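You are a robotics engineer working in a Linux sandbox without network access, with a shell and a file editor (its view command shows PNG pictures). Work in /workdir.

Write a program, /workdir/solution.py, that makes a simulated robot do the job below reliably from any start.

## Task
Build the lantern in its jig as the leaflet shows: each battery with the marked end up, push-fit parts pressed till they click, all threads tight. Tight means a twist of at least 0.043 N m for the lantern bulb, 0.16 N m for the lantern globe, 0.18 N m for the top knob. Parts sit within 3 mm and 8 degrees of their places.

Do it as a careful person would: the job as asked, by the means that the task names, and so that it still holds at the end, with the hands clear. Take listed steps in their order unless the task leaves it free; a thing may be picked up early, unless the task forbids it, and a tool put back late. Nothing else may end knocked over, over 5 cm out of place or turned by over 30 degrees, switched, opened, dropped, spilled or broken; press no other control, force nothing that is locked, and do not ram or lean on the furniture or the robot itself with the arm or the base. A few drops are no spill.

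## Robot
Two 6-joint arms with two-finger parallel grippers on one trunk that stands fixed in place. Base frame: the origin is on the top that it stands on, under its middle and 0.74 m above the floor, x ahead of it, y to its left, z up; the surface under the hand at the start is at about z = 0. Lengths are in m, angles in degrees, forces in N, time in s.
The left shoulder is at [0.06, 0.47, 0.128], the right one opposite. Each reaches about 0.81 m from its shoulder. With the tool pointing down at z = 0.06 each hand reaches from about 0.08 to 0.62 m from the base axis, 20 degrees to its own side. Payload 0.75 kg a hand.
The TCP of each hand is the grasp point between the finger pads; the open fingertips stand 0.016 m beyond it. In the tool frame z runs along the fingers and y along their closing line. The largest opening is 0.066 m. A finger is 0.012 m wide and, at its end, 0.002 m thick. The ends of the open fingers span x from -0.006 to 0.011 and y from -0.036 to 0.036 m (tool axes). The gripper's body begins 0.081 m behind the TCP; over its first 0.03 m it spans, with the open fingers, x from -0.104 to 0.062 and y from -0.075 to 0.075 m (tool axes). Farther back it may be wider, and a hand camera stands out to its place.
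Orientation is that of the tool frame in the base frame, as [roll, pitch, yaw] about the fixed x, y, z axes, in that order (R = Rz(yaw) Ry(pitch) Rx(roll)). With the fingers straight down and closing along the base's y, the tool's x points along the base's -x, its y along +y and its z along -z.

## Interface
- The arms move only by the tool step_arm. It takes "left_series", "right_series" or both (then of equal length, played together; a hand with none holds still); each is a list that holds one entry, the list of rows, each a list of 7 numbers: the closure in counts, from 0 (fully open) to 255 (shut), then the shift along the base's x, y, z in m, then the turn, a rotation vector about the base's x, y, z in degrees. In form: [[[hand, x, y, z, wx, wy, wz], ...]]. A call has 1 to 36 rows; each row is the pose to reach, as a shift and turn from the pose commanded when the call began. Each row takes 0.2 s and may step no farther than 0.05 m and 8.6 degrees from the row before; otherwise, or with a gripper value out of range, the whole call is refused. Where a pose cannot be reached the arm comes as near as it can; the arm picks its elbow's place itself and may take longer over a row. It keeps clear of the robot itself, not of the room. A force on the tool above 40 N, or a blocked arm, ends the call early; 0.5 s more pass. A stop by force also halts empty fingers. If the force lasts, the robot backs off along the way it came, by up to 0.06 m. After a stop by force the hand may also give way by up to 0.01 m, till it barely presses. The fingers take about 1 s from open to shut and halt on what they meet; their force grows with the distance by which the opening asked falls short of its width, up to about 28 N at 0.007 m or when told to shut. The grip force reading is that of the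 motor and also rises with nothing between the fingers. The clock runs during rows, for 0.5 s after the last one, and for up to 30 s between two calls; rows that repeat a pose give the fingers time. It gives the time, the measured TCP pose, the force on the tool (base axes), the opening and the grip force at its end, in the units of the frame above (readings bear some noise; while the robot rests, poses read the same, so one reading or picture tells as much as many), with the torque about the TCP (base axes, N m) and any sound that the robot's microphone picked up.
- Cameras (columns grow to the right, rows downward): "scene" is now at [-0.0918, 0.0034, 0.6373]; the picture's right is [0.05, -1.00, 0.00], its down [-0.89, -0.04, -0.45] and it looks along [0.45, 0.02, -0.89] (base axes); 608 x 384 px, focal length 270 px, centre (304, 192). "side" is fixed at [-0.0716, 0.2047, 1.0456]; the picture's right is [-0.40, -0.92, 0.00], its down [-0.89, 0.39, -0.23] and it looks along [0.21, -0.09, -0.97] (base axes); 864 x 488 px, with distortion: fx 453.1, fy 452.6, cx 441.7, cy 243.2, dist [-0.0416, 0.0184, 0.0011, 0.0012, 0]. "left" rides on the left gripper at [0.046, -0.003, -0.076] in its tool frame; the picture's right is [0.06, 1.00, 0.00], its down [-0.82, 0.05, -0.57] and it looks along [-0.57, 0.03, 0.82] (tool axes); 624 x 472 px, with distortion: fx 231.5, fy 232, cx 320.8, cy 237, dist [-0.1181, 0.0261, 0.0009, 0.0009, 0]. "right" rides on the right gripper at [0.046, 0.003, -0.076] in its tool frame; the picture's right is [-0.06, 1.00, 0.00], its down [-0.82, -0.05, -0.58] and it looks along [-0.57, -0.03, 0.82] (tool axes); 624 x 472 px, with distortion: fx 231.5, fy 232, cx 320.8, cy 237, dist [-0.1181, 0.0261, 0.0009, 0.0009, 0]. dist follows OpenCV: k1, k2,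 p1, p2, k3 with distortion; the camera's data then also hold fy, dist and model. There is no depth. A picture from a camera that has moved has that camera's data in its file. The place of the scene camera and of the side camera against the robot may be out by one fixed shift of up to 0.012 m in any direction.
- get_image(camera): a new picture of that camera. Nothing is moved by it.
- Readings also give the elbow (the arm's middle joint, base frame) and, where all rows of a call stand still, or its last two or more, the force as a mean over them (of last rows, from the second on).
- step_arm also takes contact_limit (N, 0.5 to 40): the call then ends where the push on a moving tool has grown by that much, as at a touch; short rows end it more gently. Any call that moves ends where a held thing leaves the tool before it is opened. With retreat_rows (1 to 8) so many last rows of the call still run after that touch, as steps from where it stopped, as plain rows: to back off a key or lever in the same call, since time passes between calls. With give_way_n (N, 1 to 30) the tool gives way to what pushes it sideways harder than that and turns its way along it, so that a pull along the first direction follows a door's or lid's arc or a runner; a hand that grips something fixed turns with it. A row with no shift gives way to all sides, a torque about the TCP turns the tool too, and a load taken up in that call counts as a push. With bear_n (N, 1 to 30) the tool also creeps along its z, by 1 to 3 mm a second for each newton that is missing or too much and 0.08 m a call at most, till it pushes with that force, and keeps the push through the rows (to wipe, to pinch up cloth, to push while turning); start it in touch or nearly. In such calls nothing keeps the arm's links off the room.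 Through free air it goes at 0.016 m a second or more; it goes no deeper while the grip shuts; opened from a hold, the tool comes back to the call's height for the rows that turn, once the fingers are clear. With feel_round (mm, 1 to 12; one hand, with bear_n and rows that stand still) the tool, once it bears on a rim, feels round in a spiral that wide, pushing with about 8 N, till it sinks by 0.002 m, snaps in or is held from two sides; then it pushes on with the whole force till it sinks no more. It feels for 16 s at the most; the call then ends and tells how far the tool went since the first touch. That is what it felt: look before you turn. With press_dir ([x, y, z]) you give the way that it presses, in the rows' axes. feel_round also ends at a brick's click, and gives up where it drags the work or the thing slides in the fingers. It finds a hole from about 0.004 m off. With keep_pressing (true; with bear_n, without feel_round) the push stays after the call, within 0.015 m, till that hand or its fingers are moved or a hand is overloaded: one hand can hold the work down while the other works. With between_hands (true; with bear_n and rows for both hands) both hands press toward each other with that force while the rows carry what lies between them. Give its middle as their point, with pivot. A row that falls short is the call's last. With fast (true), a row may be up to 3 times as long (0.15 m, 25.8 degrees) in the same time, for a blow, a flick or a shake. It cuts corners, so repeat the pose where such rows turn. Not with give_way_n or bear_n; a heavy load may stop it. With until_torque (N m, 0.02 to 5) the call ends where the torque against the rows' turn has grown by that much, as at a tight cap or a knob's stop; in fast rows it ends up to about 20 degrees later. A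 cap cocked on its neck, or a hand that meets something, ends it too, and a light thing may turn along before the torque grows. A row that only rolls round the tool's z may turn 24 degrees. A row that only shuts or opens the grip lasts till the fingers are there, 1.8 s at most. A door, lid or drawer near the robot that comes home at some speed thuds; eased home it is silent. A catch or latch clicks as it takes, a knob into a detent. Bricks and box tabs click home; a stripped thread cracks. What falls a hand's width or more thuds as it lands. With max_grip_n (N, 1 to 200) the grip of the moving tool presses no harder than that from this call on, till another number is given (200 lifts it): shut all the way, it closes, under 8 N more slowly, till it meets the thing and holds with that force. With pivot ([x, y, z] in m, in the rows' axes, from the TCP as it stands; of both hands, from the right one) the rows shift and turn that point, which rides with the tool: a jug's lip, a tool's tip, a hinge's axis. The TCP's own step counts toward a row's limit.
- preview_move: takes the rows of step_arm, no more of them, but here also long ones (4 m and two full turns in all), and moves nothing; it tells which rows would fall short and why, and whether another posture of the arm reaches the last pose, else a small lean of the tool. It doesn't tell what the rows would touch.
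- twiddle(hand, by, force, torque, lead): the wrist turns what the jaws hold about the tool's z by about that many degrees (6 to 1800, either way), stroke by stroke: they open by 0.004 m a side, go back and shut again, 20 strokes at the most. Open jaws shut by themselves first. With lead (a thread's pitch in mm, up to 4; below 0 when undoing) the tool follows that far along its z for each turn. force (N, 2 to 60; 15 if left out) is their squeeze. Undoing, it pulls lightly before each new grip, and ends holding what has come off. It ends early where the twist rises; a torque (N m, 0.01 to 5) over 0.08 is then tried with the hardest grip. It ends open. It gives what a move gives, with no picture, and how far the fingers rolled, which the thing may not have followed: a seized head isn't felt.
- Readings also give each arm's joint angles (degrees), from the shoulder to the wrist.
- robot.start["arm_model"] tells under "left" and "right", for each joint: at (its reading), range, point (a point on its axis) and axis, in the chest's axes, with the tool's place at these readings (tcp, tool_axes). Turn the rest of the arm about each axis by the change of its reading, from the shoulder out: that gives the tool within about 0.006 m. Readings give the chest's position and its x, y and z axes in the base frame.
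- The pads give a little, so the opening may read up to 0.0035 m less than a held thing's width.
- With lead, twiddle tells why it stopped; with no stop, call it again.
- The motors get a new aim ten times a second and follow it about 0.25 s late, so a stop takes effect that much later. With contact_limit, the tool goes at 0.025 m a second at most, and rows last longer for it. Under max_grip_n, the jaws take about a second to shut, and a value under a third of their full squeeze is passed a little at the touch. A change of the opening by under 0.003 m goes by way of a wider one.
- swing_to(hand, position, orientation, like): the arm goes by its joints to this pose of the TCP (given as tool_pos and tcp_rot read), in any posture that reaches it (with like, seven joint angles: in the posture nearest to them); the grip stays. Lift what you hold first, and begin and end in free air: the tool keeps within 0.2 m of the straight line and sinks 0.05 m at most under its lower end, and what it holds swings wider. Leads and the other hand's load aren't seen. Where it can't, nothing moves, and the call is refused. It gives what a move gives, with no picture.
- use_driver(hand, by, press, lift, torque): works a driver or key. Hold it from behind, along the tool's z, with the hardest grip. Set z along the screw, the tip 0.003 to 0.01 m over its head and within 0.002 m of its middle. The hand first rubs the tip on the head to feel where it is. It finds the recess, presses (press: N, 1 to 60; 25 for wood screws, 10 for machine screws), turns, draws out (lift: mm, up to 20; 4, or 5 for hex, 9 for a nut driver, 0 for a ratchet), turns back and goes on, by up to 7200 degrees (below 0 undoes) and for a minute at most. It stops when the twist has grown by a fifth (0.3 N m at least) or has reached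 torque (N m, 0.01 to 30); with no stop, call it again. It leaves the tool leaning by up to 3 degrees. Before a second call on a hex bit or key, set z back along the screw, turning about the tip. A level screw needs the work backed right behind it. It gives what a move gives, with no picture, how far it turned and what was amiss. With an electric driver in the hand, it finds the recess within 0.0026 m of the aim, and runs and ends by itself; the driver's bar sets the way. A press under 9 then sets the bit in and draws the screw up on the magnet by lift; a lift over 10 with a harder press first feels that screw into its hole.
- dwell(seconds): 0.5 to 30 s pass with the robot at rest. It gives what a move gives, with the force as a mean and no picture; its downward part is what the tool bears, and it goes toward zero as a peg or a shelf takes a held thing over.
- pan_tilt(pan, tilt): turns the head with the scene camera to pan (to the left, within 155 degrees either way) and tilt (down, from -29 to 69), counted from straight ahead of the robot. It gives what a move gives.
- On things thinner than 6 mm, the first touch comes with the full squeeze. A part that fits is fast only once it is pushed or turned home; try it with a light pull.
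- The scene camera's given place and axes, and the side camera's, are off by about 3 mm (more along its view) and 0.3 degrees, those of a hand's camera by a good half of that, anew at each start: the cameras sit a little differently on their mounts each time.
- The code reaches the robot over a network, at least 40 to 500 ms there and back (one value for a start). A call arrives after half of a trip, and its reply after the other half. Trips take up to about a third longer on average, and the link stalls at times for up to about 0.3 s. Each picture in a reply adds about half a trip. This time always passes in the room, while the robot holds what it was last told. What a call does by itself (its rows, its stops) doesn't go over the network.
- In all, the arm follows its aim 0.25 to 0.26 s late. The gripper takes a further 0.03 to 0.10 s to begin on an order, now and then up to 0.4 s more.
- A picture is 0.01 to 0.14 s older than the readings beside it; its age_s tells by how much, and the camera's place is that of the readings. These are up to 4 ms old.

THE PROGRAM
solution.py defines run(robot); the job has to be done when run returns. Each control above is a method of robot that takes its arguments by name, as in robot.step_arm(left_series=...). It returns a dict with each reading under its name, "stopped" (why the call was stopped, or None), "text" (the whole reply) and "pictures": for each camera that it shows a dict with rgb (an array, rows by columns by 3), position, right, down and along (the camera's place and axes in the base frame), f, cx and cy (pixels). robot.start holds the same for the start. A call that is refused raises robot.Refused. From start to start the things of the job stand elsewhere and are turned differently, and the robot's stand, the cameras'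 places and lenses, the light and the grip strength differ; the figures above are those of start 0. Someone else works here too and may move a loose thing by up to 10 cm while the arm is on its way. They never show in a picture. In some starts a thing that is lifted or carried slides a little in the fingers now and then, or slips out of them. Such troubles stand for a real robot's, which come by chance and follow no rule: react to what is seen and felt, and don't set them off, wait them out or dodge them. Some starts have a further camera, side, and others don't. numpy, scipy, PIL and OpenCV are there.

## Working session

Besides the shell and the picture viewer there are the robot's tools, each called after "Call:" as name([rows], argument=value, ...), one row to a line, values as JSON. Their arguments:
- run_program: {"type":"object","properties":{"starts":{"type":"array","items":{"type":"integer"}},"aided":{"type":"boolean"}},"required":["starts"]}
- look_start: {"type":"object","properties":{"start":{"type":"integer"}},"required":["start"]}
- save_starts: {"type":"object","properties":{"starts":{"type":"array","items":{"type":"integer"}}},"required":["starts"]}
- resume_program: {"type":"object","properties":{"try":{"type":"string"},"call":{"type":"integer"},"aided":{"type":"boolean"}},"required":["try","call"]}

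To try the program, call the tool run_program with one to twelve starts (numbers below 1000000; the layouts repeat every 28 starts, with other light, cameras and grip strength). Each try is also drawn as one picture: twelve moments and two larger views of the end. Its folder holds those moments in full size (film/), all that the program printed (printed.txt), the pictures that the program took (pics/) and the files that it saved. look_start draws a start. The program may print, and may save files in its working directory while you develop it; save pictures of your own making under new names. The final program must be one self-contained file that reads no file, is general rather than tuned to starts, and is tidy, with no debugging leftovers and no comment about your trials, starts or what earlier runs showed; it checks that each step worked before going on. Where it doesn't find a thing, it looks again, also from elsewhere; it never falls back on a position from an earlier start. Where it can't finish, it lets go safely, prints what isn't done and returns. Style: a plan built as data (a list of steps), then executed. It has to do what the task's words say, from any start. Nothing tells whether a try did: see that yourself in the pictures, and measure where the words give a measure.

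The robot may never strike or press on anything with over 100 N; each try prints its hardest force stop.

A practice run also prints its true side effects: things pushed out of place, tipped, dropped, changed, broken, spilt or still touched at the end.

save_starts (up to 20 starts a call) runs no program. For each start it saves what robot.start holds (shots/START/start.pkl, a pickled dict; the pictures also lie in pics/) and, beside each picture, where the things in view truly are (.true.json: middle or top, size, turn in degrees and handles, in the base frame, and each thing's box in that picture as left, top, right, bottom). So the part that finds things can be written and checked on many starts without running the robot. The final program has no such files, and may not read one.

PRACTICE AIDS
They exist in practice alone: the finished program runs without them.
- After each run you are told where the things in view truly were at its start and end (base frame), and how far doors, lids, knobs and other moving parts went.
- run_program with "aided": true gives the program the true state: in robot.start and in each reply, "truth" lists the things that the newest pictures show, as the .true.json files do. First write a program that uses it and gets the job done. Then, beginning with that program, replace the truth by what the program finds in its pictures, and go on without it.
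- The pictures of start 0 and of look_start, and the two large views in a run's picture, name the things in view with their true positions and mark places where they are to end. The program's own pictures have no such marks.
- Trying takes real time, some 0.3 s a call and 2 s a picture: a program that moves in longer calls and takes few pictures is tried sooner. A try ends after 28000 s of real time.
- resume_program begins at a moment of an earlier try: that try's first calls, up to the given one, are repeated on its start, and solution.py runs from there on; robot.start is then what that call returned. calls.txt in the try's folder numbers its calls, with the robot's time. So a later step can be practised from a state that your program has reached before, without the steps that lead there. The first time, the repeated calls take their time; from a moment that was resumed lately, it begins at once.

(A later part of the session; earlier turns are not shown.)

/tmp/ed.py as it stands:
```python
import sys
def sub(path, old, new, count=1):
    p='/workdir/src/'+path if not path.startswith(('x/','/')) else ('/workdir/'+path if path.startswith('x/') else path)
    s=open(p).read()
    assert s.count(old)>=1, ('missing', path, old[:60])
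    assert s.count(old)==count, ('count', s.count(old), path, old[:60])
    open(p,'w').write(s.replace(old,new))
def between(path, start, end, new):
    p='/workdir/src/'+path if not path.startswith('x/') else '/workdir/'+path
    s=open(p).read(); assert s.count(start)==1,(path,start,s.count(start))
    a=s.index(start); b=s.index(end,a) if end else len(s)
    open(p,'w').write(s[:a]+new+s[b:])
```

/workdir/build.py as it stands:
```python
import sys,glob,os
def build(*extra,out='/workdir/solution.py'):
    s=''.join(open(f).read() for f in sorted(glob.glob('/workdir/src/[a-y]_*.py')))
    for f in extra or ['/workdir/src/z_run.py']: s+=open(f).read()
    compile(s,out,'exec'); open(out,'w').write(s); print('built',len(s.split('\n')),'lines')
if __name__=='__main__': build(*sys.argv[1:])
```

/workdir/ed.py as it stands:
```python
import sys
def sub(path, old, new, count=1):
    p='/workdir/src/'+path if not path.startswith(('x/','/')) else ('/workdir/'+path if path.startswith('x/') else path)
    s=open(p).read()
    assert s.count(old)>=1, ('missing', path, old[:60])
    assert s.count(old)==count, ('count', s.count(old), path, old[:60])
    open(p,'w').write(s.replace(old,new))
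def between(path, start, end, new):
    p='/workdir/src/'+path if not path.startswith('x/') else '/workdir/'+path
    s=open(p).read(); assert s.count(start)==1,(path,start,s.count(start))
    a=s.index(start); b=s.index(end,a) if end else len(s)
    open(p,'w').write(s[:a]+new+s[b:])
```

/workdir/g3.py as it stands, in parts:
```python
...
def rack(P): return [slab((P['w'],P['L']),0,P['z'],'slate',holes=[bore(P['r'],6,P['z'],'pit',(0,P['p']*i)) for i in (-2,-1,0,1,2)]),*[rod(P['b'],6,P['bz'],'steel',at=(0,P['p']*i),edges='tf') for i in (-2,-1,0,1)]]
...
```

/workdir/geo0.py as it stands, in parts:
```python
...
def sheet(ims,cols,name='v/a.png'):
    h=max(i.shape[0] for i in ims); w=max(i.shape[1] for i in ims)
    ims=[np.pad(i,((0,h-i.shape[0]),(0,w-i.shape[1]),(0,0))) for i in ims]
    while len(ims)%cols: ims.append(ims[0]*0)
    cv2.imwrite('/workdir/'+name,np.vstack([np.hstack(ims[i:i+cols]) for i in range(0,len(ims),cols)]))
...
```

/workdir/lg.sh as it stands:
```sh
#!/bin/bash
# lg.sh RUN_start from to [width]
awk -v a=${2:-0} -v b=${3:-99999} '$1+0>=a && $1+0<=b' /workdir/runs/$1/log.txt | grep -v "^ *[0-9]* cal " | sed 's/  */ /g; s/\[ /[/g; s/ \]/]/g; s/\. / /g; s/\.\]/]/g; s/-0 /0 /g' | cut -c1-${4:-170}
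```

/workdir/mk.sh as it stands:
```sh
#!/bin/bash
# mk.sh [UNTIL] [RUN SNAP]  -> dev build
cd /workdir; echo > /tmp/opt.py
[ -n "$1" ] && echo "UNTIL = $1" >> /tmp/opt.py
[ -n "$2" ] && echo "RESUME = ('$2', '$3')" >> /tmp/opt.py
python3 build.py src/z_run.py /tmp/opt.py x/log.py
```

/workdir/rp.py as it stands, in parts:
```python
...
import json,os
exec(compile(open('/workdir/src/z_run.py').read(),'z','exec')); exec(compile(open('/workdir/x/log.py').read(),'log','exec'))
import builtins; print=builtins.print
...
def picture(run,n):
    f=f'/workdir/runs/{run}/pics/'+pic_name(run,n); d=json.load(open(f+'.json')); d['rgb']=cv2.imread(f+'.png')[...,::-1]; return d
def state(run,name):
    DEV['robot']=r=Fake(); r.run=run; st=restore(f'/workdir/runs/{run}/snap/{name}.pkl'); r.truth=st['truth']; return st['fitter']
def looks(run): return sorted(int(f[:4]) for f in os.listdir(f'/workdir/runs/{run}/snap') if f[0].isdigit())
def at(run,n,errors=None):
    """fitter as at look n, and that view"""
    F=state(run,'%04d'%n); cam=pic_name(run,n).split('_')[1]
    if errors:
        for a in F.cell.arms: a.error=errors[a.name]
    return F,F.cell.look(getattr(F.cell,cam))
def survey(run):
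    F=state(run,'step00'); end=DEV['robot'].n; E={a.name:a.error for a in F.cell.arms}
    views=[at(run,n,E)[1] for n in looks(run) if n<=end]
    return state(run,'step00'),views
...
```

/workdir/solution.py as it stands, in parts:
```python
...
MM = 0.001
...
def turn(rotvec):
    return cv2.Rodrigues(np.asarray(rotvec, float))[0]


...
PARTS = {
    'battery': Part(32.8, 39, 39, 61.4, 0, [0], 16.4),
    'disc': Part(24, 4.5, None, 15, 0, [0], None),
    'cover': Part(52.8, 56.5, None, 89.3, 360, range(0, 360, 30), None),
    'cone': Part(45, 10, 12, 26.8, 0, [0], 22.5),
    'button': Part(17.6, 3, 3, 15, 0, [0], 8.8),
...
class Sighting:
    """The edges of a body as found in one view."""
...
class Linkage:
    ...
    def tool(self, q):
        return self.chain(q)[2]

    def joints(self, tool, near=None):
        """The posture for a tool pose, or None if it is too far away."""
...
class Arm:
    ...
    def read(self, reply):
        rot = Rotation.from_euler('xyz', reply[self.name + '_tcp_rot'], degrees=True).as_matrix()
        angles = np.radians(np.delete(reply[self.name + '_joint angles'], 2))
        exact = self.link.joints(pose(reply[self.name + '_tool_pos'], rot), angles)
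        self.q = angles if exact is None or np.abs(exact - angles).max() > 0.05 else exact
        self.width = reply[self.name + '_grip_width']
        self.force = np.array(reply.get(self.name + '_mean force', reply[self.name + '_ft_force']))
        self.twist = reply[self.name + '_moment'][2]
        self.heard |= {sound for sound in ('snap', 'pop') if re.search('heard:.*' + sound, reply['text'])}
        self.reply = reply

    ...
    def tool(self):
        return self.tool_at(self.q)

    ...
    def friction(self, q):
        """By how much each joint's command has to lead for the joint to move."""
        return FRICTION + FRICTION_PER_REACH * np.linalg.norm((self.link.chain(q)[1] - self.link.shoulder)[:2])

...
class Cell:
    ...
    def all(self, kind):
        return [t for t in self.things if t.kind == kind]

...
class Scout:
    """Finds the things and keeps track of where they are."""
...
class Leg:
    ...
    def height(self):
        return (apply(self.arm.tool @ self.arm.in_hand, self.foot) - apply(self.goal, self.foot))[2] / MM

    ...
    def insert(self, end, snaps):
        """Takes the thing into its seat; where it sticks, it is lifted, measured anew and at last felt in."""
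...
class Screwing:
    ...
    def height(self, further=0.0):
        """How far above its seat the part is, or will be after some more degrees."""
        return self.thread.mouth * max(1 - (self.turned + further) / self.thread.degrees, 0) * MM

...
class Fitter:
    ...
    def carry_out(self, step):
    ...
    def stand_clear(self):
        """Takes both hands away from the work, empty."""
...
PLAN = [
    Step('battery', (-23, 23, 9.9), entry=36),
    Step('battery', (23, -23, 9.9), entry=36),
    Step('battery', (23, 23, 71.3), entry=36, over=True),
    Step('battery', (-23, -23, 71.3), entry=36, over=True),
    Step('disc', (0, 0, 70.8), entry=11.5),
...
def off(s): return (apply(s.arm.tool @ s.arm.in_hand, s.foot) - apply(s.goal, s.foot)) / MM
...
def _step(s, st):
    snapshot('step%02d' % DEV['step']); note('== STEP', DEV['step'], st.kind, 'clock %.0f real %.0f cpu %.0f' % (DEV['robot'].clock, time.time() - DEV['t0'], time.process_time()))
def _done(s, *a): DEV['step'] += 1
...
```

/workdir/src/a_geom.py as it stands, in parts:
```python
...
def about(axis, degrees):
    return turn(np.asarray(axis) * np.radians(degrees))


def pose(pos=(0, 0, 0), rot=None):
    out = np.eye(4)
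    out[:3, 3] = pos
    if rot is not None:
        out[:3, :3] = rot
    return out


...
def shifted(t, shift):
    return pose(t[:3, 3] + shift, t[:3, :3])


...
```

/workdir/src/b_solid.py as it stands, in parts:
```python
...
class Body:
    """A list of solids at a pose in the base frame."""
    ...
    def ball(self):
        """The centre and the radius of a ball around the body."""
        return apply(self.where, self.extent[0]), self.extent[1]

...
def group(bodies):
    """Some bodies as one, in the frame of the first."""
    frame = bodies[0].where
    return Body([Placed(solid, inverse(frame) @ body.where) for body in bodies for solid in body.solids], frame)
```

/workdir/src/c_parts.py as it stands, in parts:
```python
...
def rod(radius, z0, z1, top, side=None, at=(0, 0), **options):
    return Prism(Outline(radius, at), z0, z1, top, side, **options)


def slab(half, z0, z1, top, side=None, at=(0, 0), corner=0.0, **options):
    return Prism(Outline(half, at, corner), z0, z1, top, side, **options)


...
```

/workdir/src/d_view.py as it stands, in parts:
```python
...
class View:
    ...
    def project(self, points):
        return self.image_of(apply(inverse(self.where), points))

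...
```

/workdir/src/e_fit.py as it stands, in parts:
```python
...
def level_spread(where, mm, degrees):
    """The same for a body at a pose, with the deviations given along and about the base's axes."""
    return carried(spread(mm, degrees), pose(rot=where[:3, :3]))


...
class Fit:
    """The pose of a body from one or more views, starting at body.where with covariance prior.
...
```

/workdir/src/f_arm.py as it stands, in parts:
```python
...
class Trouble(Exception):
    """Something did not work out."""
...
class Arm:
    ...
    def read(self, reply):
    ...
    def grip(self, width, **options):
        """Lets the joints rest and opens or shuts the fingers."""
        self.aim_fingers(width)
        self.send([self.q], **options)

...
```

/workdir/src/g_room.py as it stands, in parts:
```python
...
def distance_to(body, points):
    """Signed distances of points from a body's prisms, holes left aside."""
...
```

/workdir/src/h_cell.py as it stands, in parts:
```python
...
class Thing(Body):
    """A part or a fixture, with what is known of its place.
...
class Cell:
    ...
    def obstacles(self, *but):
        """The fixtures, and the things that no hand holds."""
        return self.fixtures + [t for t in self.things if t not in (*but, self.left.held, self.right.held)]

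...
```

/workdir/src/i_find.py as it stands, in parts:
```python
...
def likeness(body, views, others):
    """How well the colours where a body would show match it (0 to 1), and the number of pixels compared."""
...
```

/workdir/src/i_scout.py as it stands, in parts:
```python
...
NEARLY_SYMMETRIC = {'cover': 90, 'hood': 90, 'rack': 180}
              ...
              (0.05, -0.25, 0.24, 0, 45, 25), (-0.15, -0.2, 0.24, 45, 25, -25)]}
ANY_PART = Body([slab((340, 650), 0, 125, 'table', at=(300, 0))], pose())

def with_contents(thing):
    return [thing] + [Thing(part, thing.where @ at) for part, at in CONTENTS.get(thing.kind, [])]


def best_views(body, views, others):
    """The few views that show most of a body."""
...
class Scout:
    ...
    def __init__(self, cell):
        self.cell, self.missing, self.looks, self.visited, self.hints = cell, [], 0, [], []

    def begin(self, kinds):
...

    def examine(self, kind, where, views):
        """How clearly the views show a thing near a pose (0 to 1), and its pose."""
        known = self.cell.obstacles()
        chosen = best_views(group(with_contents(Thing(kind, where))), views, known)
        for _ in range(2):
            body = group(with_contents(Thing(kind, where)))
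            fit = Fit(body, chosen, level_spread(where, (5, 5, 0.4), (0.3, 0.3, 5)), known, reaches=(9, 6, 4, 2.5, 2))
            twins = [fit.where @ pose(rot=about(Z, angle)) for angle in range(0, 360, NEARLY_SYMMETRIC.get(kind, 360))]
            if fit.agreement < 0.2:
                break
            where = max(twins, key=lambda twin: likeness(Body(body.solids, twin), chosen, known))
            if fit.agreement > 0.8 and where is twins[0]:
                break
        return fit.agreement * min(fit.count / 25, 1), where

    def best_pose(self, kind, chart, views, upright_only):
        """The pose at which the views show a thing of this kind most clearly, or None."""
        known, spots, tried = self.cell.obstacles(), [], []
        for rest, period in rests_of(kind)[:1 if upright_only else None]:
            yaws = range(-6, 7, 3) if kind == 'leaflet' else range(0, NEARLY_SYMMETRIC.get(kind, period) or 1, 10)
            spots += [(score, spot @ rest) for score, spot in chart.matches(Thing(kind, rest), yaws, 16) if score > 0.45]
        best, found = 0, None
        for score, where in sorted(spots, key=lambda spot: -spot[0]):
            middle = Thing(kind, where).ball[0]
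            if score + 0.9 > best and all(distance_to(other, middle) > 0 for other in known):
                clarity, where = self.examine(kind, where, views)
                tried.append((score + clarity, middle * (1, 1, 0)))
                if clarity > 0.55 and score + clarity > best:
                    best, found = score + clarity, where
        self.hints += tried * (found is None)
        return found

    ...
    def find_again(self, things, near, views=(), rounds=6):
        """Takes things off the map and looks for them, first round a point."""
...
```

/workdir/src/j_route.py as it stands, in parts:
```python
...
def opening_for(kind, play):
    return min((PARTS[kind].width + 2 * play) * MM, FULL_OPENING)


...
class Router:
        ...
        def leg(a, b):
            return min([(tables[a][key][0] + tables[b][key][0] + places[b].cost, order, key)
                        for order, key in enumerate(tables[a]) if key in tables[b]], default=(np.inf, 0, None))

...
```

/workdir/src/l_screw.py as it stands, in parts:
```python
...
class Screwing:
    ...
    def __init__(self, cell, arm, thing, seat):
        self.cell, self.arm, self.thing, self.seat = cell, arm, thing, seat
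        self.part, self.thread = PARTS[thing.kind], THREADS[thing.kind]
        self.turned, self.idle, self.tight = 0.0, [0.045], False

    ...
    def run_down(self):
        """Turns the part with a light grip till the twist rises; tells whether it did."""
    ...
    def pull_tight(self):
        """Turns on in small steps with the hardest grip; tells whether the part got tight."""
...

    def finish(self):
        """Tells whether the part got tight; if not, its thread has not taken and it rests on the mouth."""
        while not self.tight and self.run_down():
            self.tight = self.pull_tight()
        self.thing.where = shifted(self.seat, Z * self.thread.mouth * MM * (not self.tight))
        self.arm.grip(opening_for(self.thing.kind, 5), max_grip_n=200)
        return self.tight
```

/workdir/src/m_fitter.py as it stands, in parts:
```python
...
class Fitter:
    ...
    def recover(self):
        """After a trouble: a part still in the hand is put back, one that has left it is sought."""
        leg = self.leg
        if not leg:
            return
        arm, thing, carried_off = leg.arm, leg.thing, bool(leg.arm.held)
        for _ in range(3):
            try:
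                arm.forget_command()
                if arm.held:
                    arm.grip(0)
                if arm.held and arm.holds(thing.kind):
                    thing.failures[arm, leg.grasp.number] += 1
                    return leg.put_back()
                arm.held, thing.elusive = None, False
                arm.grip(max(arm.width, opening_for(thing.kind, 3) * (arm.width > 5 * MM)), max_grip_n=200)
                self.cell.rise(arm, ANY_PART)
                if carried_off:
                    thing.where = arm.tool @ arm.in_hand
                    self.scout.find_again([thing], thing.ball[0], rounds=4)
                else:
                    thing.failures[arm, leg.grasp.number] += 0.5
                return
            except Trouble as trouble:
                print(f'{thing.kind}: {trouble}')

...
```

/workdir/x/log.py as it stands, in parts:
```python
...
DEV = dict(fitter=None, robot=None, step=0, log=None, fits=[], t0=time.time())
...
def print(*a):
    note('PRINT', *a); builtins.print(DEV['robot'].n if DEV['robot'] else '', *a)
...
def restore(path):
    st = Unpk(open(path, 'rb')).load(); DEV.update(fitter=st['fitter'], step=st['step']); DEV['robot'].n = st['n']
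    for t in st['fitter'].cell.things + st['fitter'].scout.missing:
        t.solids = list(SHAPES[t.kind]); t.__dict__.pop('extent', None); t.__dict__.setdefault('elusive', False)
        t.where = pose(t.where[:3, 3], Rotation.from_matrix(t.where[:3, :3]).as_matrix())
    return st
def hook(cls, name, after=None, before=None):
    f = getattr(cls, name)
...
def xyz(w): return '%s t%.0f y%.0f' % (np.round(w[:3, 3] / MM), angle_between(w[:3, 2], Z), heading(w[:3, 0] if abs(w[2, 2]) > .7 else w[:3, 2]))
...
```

```bash
cd /workdir; python3 - <<'E'
from ed import *
between('l_screw.py','    def finish(self):',None,'''    def finish(self):
        """Tells whether the part got tight; if not, its thread has not taken and it rests on the mouth."""
        while not self.tight and self.run_down():
            self.tight, self.rises = self.pull_tight(), self.rises + 1
        self.arm.grip(opening_for(self.thing.kind, 5), max_grip_n=200)
        if self.rises > 3 and not self.tight:
            raise Trouble('it resists, but the fingers cannot pull it tight')
        self.thing.where = shifted(self.seat, Z * self.thread.mouth * MM * (not self.tight))
        return self.tight
''')
sub('l_screw.py','self.turned, self.idle, self.tight = 0.0, [0.045], False','self.turned, self.idle, self.rises, self.tight = 0.0, [0.045], 0, False')
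E
./lg.sh 038_start1 609 720 150 | grep -v "look_at\|lantern" | head -40
```

```text
 612 confirm True [1.6 0.9 -0.2][1.3 -0.3 0] a0.73/28
 612 == STEP 13 bar clock 1232 real 2633 cpu 313
 612 LEG bar left hold 2 lean 30 cost 3.0 [358 -48 6] t0 y-55 -> SEAT cpu 18
 614 sighted bar True [2.7 0.9 0.2][-0.9 -1 -0] a0.96/43
 614 displaced ['bar'] [353 -3 6] t0 y5[-0.5 -0.4 0.2][0.6 -0.3 0] a0.08/39
 614 FIND ['bar'] [353.5 -3.1 6.4]
 621 best bar None cpu 3
 628 best bar [562 -149 6] t90 y-2 cpu 8
 628 LEG bar left hold 2 lean 30 cost 3.1 [360 -47 7] t1 y-70 -> SEAT cpu 7
 631 sighted bar True [-0.5 0.5 0.1][0.4 0.5 0] a0.86/39
 637 hold [-0.3 0.1 1.6] [0.2 1.7 -0] a0.73/35 a0.80/35 a0.80/35 w 10.6
 640 hold [-0.1 -0.2 1.1] [0.1 1.7 0] a0.82/39 a0.83/39 a0.82/39 w 10.6
 646 aligned [-0.4 0 11.5] F [-0.5 0.7 0]
 649 >> heard: snap
 649 lower True [-0.4 -2.2 1.6] lags 1.0:3N 1.5:3N 2.4:11N {'snap'}
 658 FIND ['bar'] [257.7 156.3 91.7]
 662 best bar None cpu 6
 668 best bar [501 169 6] t90 y87 cpu 6
 668 confirm False [0.1 4.5 -0][0 0 0] a0.05/107
 668 LEG bar left hold 3 lean 45 cost 3.9 [362 -93 6] t0 y-55 -> SEAT cpu 9
 670 sighted bar True [2.9 1.6 -0][-0.6 -0.9 -0] a0.86/42
 676 hold [-7.4 1 13.6] [0.4 8.4 -0.5] SLID a0.79/40 a0.89/44 a0.87/45 w 10.6
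 677 >> heard: pop
 684 hold [-6.8 -0.3 13.9] [-0.1 9.4 1.2] a0.49/48 a0.50/41 a0.46/39 w 11.8
 690 aligned [1.1 -0.1 11] F [-6.1 -2.5 0]
 694 lower False [2.8 -4.2 8] lags 3.5:7N 4.5:9N 7.0:10N 9.8:13N {'pop'}
 696 hold [-6.5 0.3 13.6] [0.9 10.1 -0.5] a0.41/49 a0.47/39 a0.44/44 w 12.2
 702 aligned [2.3 0.9 9.9] F [3.3 -4.4 -0.6]
 710 lower True [3.8 -2.6 -5.3] lags 0.4:4N -0.2:3N -1.3:1N 0.1:4N 2.2:6N 4.4:7N 6.5:10N 8.7:9N {'pop'}
 711 >> heard: thud
 712 >> heard: thud, thud
 719 FIND ['bar'] [265.7 156.9 89.5]
```

```bash
cd /workdir; ./lg.sh 038_start1 579 608 150 | grep -v "look_at\|lantern" | head; cat > t11.py <<'E'
from rp import *
run='038_start1'
ims=[]
for n in (582,614,628,668):
    n=min(looks(run),key=lambda k:abs(k-n))
    F,v=at(run,n); r=DEV['robot']
    print(n,[ (np.array(t['centre'])*1000).round().tolist()+[t['tilt']] for t in r.truth if t['name']=='guard bar'], [xyz(t.where) for t in F.cell.all('bar')+F.cell.all('leaflet')+F.cell.all('rack')])
    im=v.rgb.astype(np.uint8).copy()
    for p in ((353,-3,50),(562,-149,6),(501,169,6)):
        u=v.project(np.array(p)*MM); cv2.circle(im,tuple(int(x) for x in np.clip(u,-999,999)),14,(255,0,255),1)
    ims.append(im)
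sheet(ims,2)
E
python3 t11.py
```

```text
 579 confirm True [-0.2 1 0.3][0.4 -0.3 0] a0.98/65
 579 == STEP 12 bar clock 1171 real 2545 cpu 305
 579 LEG bar right hold 2 lean 30 cost 1.7 [366 -137 7] t0 y50 -> SEAT cpu 6
 582 sighted bar True [0.4 0.4 0.1][0.4 -0.5 0] a0.77/42
 593 hold [-0.9 -1.4 -1.2] [-0.2 0 0.1] a0.77/41 a0.70/45 a0.75/41 w 10.6
 598 hold [-1 -1.4 -1.1] [-0.1 -0.1 0] a0.90/42 w 10.6
 604 aligned [0.7 -0.7 11.5] F [0.3 1 2.1]
 606 >> heard: snap
 606 lower True [0.6 0.1 2.3] lags -1.1:4N 0.3:12N {'snap'}
582 [[356.0, -45.0, 58.0, 0], [360.0, -90.0, 58.0, 0]] ['[353.  -3.   6.] t0 y5', '[358. -48.   6.] t0 y5', '[362. -93.   6.] t0 y5', '[ 366. -137.    7.] t0 y50', '[498.  57.   0.] t27 y-4', '[358. -48.   0.] t0 y5']
614 [[356.0, -45.0, 58.0, 0], [360.0, -90.0, 58.0, 0]] ['[353.  -3.   6.] t0 y5', '[358. -48.   6.] t0 y-55', '[362. -93.   6.] t0 y5', '[256.  70.  92.] t0 y75', '[498.  57.   0.] t27 y-4', '[358. -48.   0.] t0 y5']
628 [[356.0, -45.0, 58.0, 0], [360.0, -90.0, 58.0, 0]] ['[360. -47.   7.] t1 y-55', '[362. -93.   6.] t0 y5', '[256.  70.  92.] t0 y75', '[498.  57.   0.] t27 y-4', '[358. -48.   0.] t0 y5']
668 [[252.0, 158.0, 145.0, 0], [360.0, -89.0, 58.0, 0]] ['[362. -93.   6.] t0 y5', '[257.  69.  92.] t0 y75', '[ 562. -149.    6.] t90 y-2', '[498.  57.   0.] t27 y-4', '[358. -48.   0.] t0 y5']
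```

View /workdir/v/a.png

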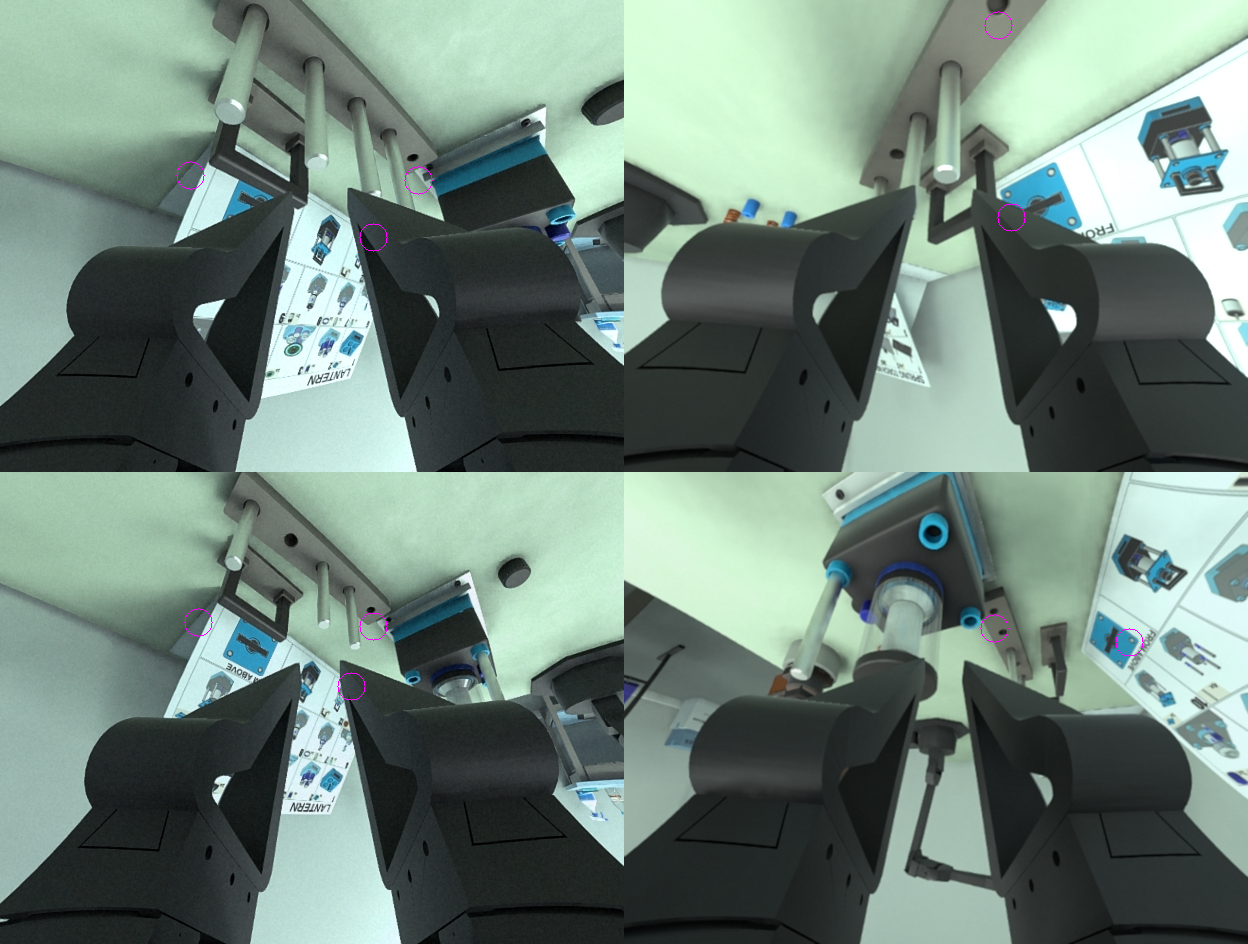

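```bash
cd /workdir; cat > t12.py <<'E'
from rp import *
for s in (1,3,5,6,7,10,11):
    F,views=survey('038_start%d'%s); cell=F.cell; rack=cell.all('rack')[0]
    for t in [rack]+cell.all('bar'): cell.things.remove(t)
    known=cell.obstacles(); out=[]
    for yaw,sh in product((0,180),(0,45,-45)):
        w=rack.where@pose(Y*sh*MM,about(Z,yaw)); body=group(with_contents(Thing('rack',w))); ch=best_views(body,views,known)
        f=Fit(body,ch,level_spread(w,(2,2,.4),(.3,.3,1)),known)
        out.append('%d/%d: a%.2f L%.2f Lall%.2f'%(yaw,sh,f.agreement,likeness(body,ch,known)[0],likeness(body,views,known)[0]))
    print(s,' | '.join(out))
E
python3 t12.py
```

```text
1 0/0: a0.53 L0.63 Lall0.74 | 0/45: a0.49 L0.66 Lall0.69 | 0/-45: a0.80 L0.85 Lall0.88 | 180/0: a0.48 L0.67 Lall0.71 | 180/45: a0.36 L0.64 Lall0.65 | 180/-45: a0.65 L0.89 Lall0.82
3 0/0: a0.80 L0.88 Lall0.87 | 0/45: a0.52 L0.76 Lall0.68 | 0/-45: a0.56 L0.79 Lall0.81 | 180/0: a0.62 L0.85 Lall0.83 | 180/45: a0.42 L0.68 Lall0.66 | 180/-45: a0.64 L0.78 Lall0.79
5 0/0: a0.80 L0.87 Lall0.78 | 0/45: a0.53 L0.74 Lall0.65 | 0/-45: a0.55 L0.73 Lall0.71 | 180/0: a0.61 L0.88 Lall0.73 | 180/45: a0.44 L0.73 Lall0.63 | 180/-45: a0.64 L0.75 Lall0.70
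6 0/0: a0.76 L0.92 Lall0.82 | 0/45: a0.51 L0.80 Lall0.66 | 0/-45: a0.47 L0.77 Lall0.77 | 180/0: a0.58 L0.89 Lall0.77 | 180/45: a0.39 L0.81 Lall0.63 | 180/-45: a0.61 L0.80 Lall0.76
7 0/0: a0.80 L0.91 Lall0.87 | 0/45: a0.62 L0.84 Lall0.76 | 0/-45: a0.54 L0.78 Lall0.82 | 180/0: a0.67 L0.89 Lall0.82 | 180/45: a0.49 L0.71 Lall0.73 | 180/-45: a0.67 L0.81 Lall0.80
10 0/0: a0.78 L0.89 Lall0.87 | 0/45: a0.55 L0.80 Lall0.77 | 0/-45: a0.50 L0.81 Lall0.80 | 180/0: a0.62 L0.86 Lall0.83 | 180/45: a0.49 L0.78 Lall0.74 | 180/-45: a0.61 L0.79 Lall0.79
11 0/0: a0.77 L0.87 Lall0.88 | 0/45: a0.65 L0.85 Lall0.80 | 0/-45: a0.53 L0.70 Lall0.82 | 180/0: a0.67 L0.89 Lall0.83 | 180/45: a0.51 L0.83 Lall0.77 | 180/-45: a0.65 L0.75 Lall0.81
```

```bash
cd /workdir; python3 - <<'E'
from ed import *
between('i_scout.py','    def examine(self, kind, where, views):','    def best_pose','''    def examine(self, kind, where, views):
        """How clearly the views show a thing near a pose or near one that looks much the same (0 to 1), and its pose."""
        known, solids = self.cell.obstacles(), group(with_contents(Thing(kind, pose()))).solids

        def fitted(where, reaches):
            body = Body(solids, where)
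            prior = level_spread(where, (5, 5, 0.4), (0.3, 0.3, 5))
            return Fit(body, best_views(body, views, known), prior, known, reaches=reaches)

        def merit(fit):
            return fit.agreement + likeness(Body(solids, fit.where), [s.view for s in fit.sightings], known)[0]

        fit = fitted(where, (9, 6, 4, 2.5, 2))
        if fit.agreement > 0.2 and kind in NEARLY_SYMMETRIC:
            twins = product(range(0, 360, NEARLY_SYMMETRIC[kind]), (0, 45, -45) if kind == 'rack' else [0])
            fit = max((fitted(fit.where @ pose(Y * shift * MM, about(Z, yaw)), (4, 2)) for yaw, shift in twins), key=merit)
        if 0.2 < fit.agreement < 0.8:
            fit = fitted(fit.where, (9, 6, 4, 2.5, 2))
        return fit.agreement * min(fit.count / 25, 1), fit.where

''')
sub('i_scout.py','''            if score + 0.9 > best and all(distance_to(other, middle) > 0 for other in known):''','''            if score + 0.9 > best and clarity < 0.75 and all(distance_to(other, middle) > 0 for other in known + ruled_out):''') if 0 else None
sub('i_scout.py','''        best, found = 0, None
        for score, where in sorted(spots, key=lambda spot: -spot[0]):
            middle = Thing(kind, where).ball[0]
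            if score + 0.9 > best and all(distance_to(other, middle) > 0 for other in known):''','''        ruled_out = known + self.empty_places + [Body([BEHIND_LEAFLET], t.where) for t in self.cell.all('leaflet')]
        best, found = 0, None
        for score, where in sorted(spots, key=lambda spot: -spot[0]):
            middle = Thing(kind, where).ball[0]
            if score + 0.9 > best and all(distance_to(other, middle) > 0 for other in ruled_out):''')
sub('i_scout.py','''ANY_PART = ''','''BEHIND_LEAFLET = slab((100, 232), -100, 297, 'white', at=(90, 0))
ANY_PART = ''')
sub('i_scout.py','''        self.cell, self.missing, self.looks, self.visited, self.hints = cell, [], 0, [], []
''','''        self.cell, self.missing, self.looks = cell, [], 0
        self.visited, self.hints, self.empty_places = [], [], []
''')
sub('m_fitter.py','''                arm.held, thing.elusive = None, False
''','''                arm.held, absent = None, thing.elusive and arm.width < 5 * MM and not carried_off
''')
sub('m_fitter.py','''                if carried_off:
                    thing.where = arm.tool @ arm.in_hand
                    self.scout.find_again([thing], thing.ball[0], rounds=4)
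                else:
                    thing.failures[arm, leg.grasp.number] += 0.5
''','''                if absent:
                    self.scout.empty_places.append(Body([rod(12, -12, 12, 'table')], pose(thing.ball[0])))
                if carried_off or absent:
                    thing.where, thing.elusive = arm.tool @ leg.grasp.hold.in_hand, False
                    self.scout.find_again([thing], thing.ball[0], rounds=4)
                else:
                    thing.failures[arm, leg.grasp.number] += 0.5
''')
sub('x/log.py',"    return st\n","    st['fitter'].scout.__dict__.setdefault('empty_places', [])\n    return st\n")
E
cat t3.py | head -30
```

```text
# finder benchmark on stored surveys
from rp import *
def bench(run):
    s=int(run.split('start')[1])%28
    F,views=survey(run); cell=F.cell; base=cell.all('base')[0]; cell.things=[base]
    for a in cell.arms: a.foot,a.wariness=Body([rod(94,0,73,'black')],upright(*a.link.shoulder[:2])),0
    cell.fixtures=cell.fixtures[:4]
    sc=Scout(cell); sc.missing=[Thing(k,base.where) for k in ON_THE_TABLE]; t0=time.process_time()
    sc.look_closer=lambda n:[]; sc.look_around=lambda *a:[]
    DEV['log']=open('/dev/null','w')
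    sc.search(list(sc.missing),views,2)
    T=json.load(open(f'shots/{s}/pics/000_scene.true.json'))['things']; out=[]
    for t in T:
        k=[k for k,v in NAMES.items() if v==t['name']][0]
        d=min([np.linalg.norm(apply(x.where,Z*PARTS[k].top*MM/2)[:2]-t['centre'][:2])/MM for x in cell.all(k)],default=999)
        if d>13: out.append((k,int(d)))
    print(run,len(views),'missing',[t.kind for t in sc.missing],'off',out,'cpu %.0f'%(time.process_time()-t0),flush=True)
for r in sys.argv[1:]: bench(r)
```

```bash
cd /workdir; sed -i "s/'off',out,/'off',out,'rack',[xyz(t.where) for t in cell.all('rack')],/" t3.py; (OMP_NUM_THREADS=1 python3 t3.py 038_start1 038_start3 038_start5 038_start6 > /tmp/a1 2>&1 &  OMP_NUM_THREADS=1 python3 t3.py 038_start7 038_start10 038_start11 > /tmp/a2 2>&1; wait); cat /tmp/a1 /tmp/a2 | cut -c1-200
```

```text
038_start1 24 missing [] off [] rack ['[363. -94.   1.] t1 y6'] cpu 57
038_start3 25 missing [] off [] rack ['[ 377. -114.    1.] t0 y-1'] cpu 49
038_start5 26 missing [] off [] rack ['[416. -86.   2.] t0 y0'] cpu 52
038_start6 24 missing [] off [] rack ['[ 341. -104.   -1.] t0 y2'] cpu 54
038_start7 26 missing [] off [] rack ['[393. -86.   0.] t0 y6'] cpu 47
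038_start10 29 missing [] off [] rack ['[405. -93.   1.] t0 y7'] cpu 42
038_start11 24 missing [] off [] rack ['[402. -30.   1.] t0 y11'] cpu 52
```

```bash
cd /workdir; python3 build.py; python3 -m pyflakes solution.py 2>&1 | head; cat > mock.py <<'E'
"""control-flow test: kinematic echo robot, vision stubbed"""
from rp import *
run,st=sys.argv[1],int(sys.argv[2]); F=state(run,'step%02d'%st); cell=F.cell
class Echo(Fake):
    def reply(s,text=''):
        r={'text':text,'stopped':None}
        for a in cell.arms:
            t=a.link.tool(a.q); r.update({a.name+'_tool_pos':t[:3,3],a.name+'_tcp_rot':Rotation.from_matrix(t[:3,:3]).as_euler('xyz',degrees=True),a.name+'_joint angles':np.insert(np.degrees(a.q),2,0),a.name+'_grip_width':a.width,a.name+'_ft_force':[0,0,0],a.name+'_moment':[0,0,.04+(.5 if F.screwing and F.screwing.turned>F.screwing.thread.degrees else 0)]})
        return r
    def step_arm(s,**k):
        s.n+=1; text=''
        for a in cell.arms:
            if a.name+'_series' in k:
                row=np.array(k[a.name+'_series'][0][-1]); t=a.link.tool(a.command); t=pose(t[:3,3]+row[1:4],turn(np.radians(row[4:]))@t[:3,:3]); q=a.link.joints(t,a.q)
                if q is not None:
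                    a.q=a.q+np.sign(q-a.q)*np.maximum(np.abs(q-a.q)-a.friction(q),0)
                    if F.screwing: a.q[5]=q[5]=a.q[5] 
                a.width=max(.066*(1-row[0]/255),(PARTS[F.leg.thing.kind].width-1)*MM if F.leg else 0)
                if a.held and F.leg.grasp.last and F.leg.height()<2 and np.linalg.norm(off(F.leg))<8: text='heard: snap'
        return s.reply(text)
    def get_image(s,camera):
        a=getattr(cell,camera); p=dict(PIC); w=a.link.tool(a.q)@a.mount; p.update(position=w[:3,3],right=w[:3,0],down=w[:3,1],along=w[:3,2]); s.n+=1
        return dict(pictures={camera:p})
PIC=picture(run,looks(run)[0]); PIC['rgb']=PIC['rgb']*0; r=DEV['robot']=Echo(); cell.robot=r
for a in cell.arms: a.robot=r
Sighting.agreement=lambda s,w:.9; Scout.displaced=lambda *a:[]; Scout.sighted=lambda s,t,v,w,**k:w
for step in PLAN[st:int(sys.argv[3])]: F.carry_out(step)
F.stand_clear()
E
python3 mock.py 038_start5 4 20 2>&1 | grep -v "hold \[\|lantern\|aligned\|>> " | cut -c1-120 | awk 'NR<8 || /PRINT|Error|error|STEP|Trace|line/' | head -50
```

```text
built 2225 lines
python3.13: No module named pyflakes
   0 == STEP 4 disc clock 0 real 0 cpu 1
   0 LEG disc left hold 0 lean 0 cost 1.2 [ 84. 118.   0.] t0 y-60 -> SEAT cpu 1
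  16  lower True [ 0.  0. -3.] lags 0.0:0N 0.0:0N 0.0:0N 0.0:0N 0.0:0N {'snap'}
  19  confirm True [0. 0. 0.][0. 0. 0.] a0.90/206
  19 == STEP 5 cover clock 0 real 1 cpu 2
  19 LEG cover left hold 99 lean 0 cost 1.0 [436. 286.  -1.] t0 y2 -> SEAT cpu 1
  36  lower True [ 0.   0.  -0.4] lags 0.1:0N 0.1:0N 0.1:0N {'snap'}
  38 == STEP 6 cone clock 0 real 2 cpu 3
  58 == STEP 7 button clock 0 real 3 cpu 4
  77 == STEP 8 bulb clock 0 real 5 cpu 6
Traceback (most recent call last):
  File "/workdir/mock.py", line 27, in <module>
  File "log", line 53, in g
  File "/workdir/src/m_fitter.py", line 39, in carry_out
```

```bash
cd /workdir; python3 mock.py 038_start5 8 9 2>&1 | cut -c1-150 | head -20
```

```text
   0 == STEP 8 bulb clock 0 real 0 cpu 1
   0 LEG bulb right hold 0 lean 0 cost 3.5 [ 534. -197.    0.] t0 y-15 -> [210.  50.   0.] t0 y90 cpu 5
   8  hold [-0.  0.  0.] [0. 0. 0.]  a0.90/33 w 16.0
  10  hold [-0.  0.  0.] [0. 0. 0.]  a0.90/33 w 16.0
  11  aligned [0.  0.1 3.5] F [0 0 0]
  13  lower True [-0.   0.  -1.5] lags 0.0:0N 0.0:0N 
  16 LEG bulb left hold 0 lean 0 cost 1.0 [210.  50.   0.] t0 y-105 -> SEAT cpu 1
  24  hold [-0. -0.  0.] [ 0. -0. -0.]  a0.90/33 w 16.0
  27  hold [-0. -0.  0.] [ 0. -0. -0.]  a0.90/33 w 16.0
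  27  lantern [0. 0. 0.][0. 0. 0.] a0.90/572 seen [ 0.  0. -0.]
  28  aligned [ 0.   0.  14.1] F [0 0 0]
  32  lower True [0.  0.  1.1] lags 0.1:0N 0.1:0N 0.1:0N 0.1:0N {'snap'}
  56  screw 1052.783924000455 True idle 0.040 173:-0.00 0:0.00
  61  screw 1052.783924000455 False idle 0.040
  66  screw 1162.783924000455 True idle 0.040
  69  screw 1162.783924000455 False idle 0.040
  74  screw 1272.783924000455 True idle 0.040
  77  screw 1272.783924000455 False idle 0.040
  82  screw 1382.783924000455 True idle 0.040
  87  screw 1382.783924000455 False idle 0.040
```

```bash
cd /workdir; python3 - <<'E'
s=open('mock.py').read()
s=s.replace("row=np.array(k[a.name+'_series'][0][-1]); t=a.link.tool(a.command); t=pose(t[:3,3]+row[1:4],turn(np.radians(row[4:]))@t[:3,:3]); q=a.link.joints(t,a.q)",
"q=a.command; t0=a.link.tool(q)\n                for row in np.array(k[a.name+'_series'][0]): q=a.link.joints(pose(t0[:3,3]+row[1:4],turn(np.radians(row[4:]))@t0[:3,:3]),q)")
s=s.replace("a.name+'_joint angles':np.insert","a.name+'_joint angles':np.insert")
open('mock.py','w').write(s)
E
python3 mock.py 038_start5 8 20 2>&1 | grep -v "hold \[\|lantern\|aligned\|>> " | cut -c1-120 | awk '/PRINT|Error|error|STEP|Trace|line|ROUTE/' | head -40
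```

```text
   0 == STEP 8 bulb clock 0 real 0 cpu 1
  60 == STEP 9 tube clock 0 real 8 cpu 8
  81 == STEP 10 gasket clock 0 real 9 cpu 10
 102 == STEP 11 globe clock 0 real 11 cpu 12
 142 == STEP 12 bar clock 0 real 12 cpu 12
 159 == STEP 13 bar clock 0 real 14 cpu 15
 176 == STEP 14 bar clock 0 real 17 cpu 17
 193 == STEP 15 bar clock 0 real 18 cpu 19
 211 == STEP 16 hood clock 0 real 23 cpu 24
 231 == STEP 17 washer clock 0 real 24 cpu 25
 250 == STEP 18 knob clock 0 real 26 cpu 27
 339 == STEP 19 handle clock 0 real 35 cpu 35
```

```bash
cd /workdir; ./mk.sh; cp -r src /tmp/src_039
```

```text
built 2344 lines
```

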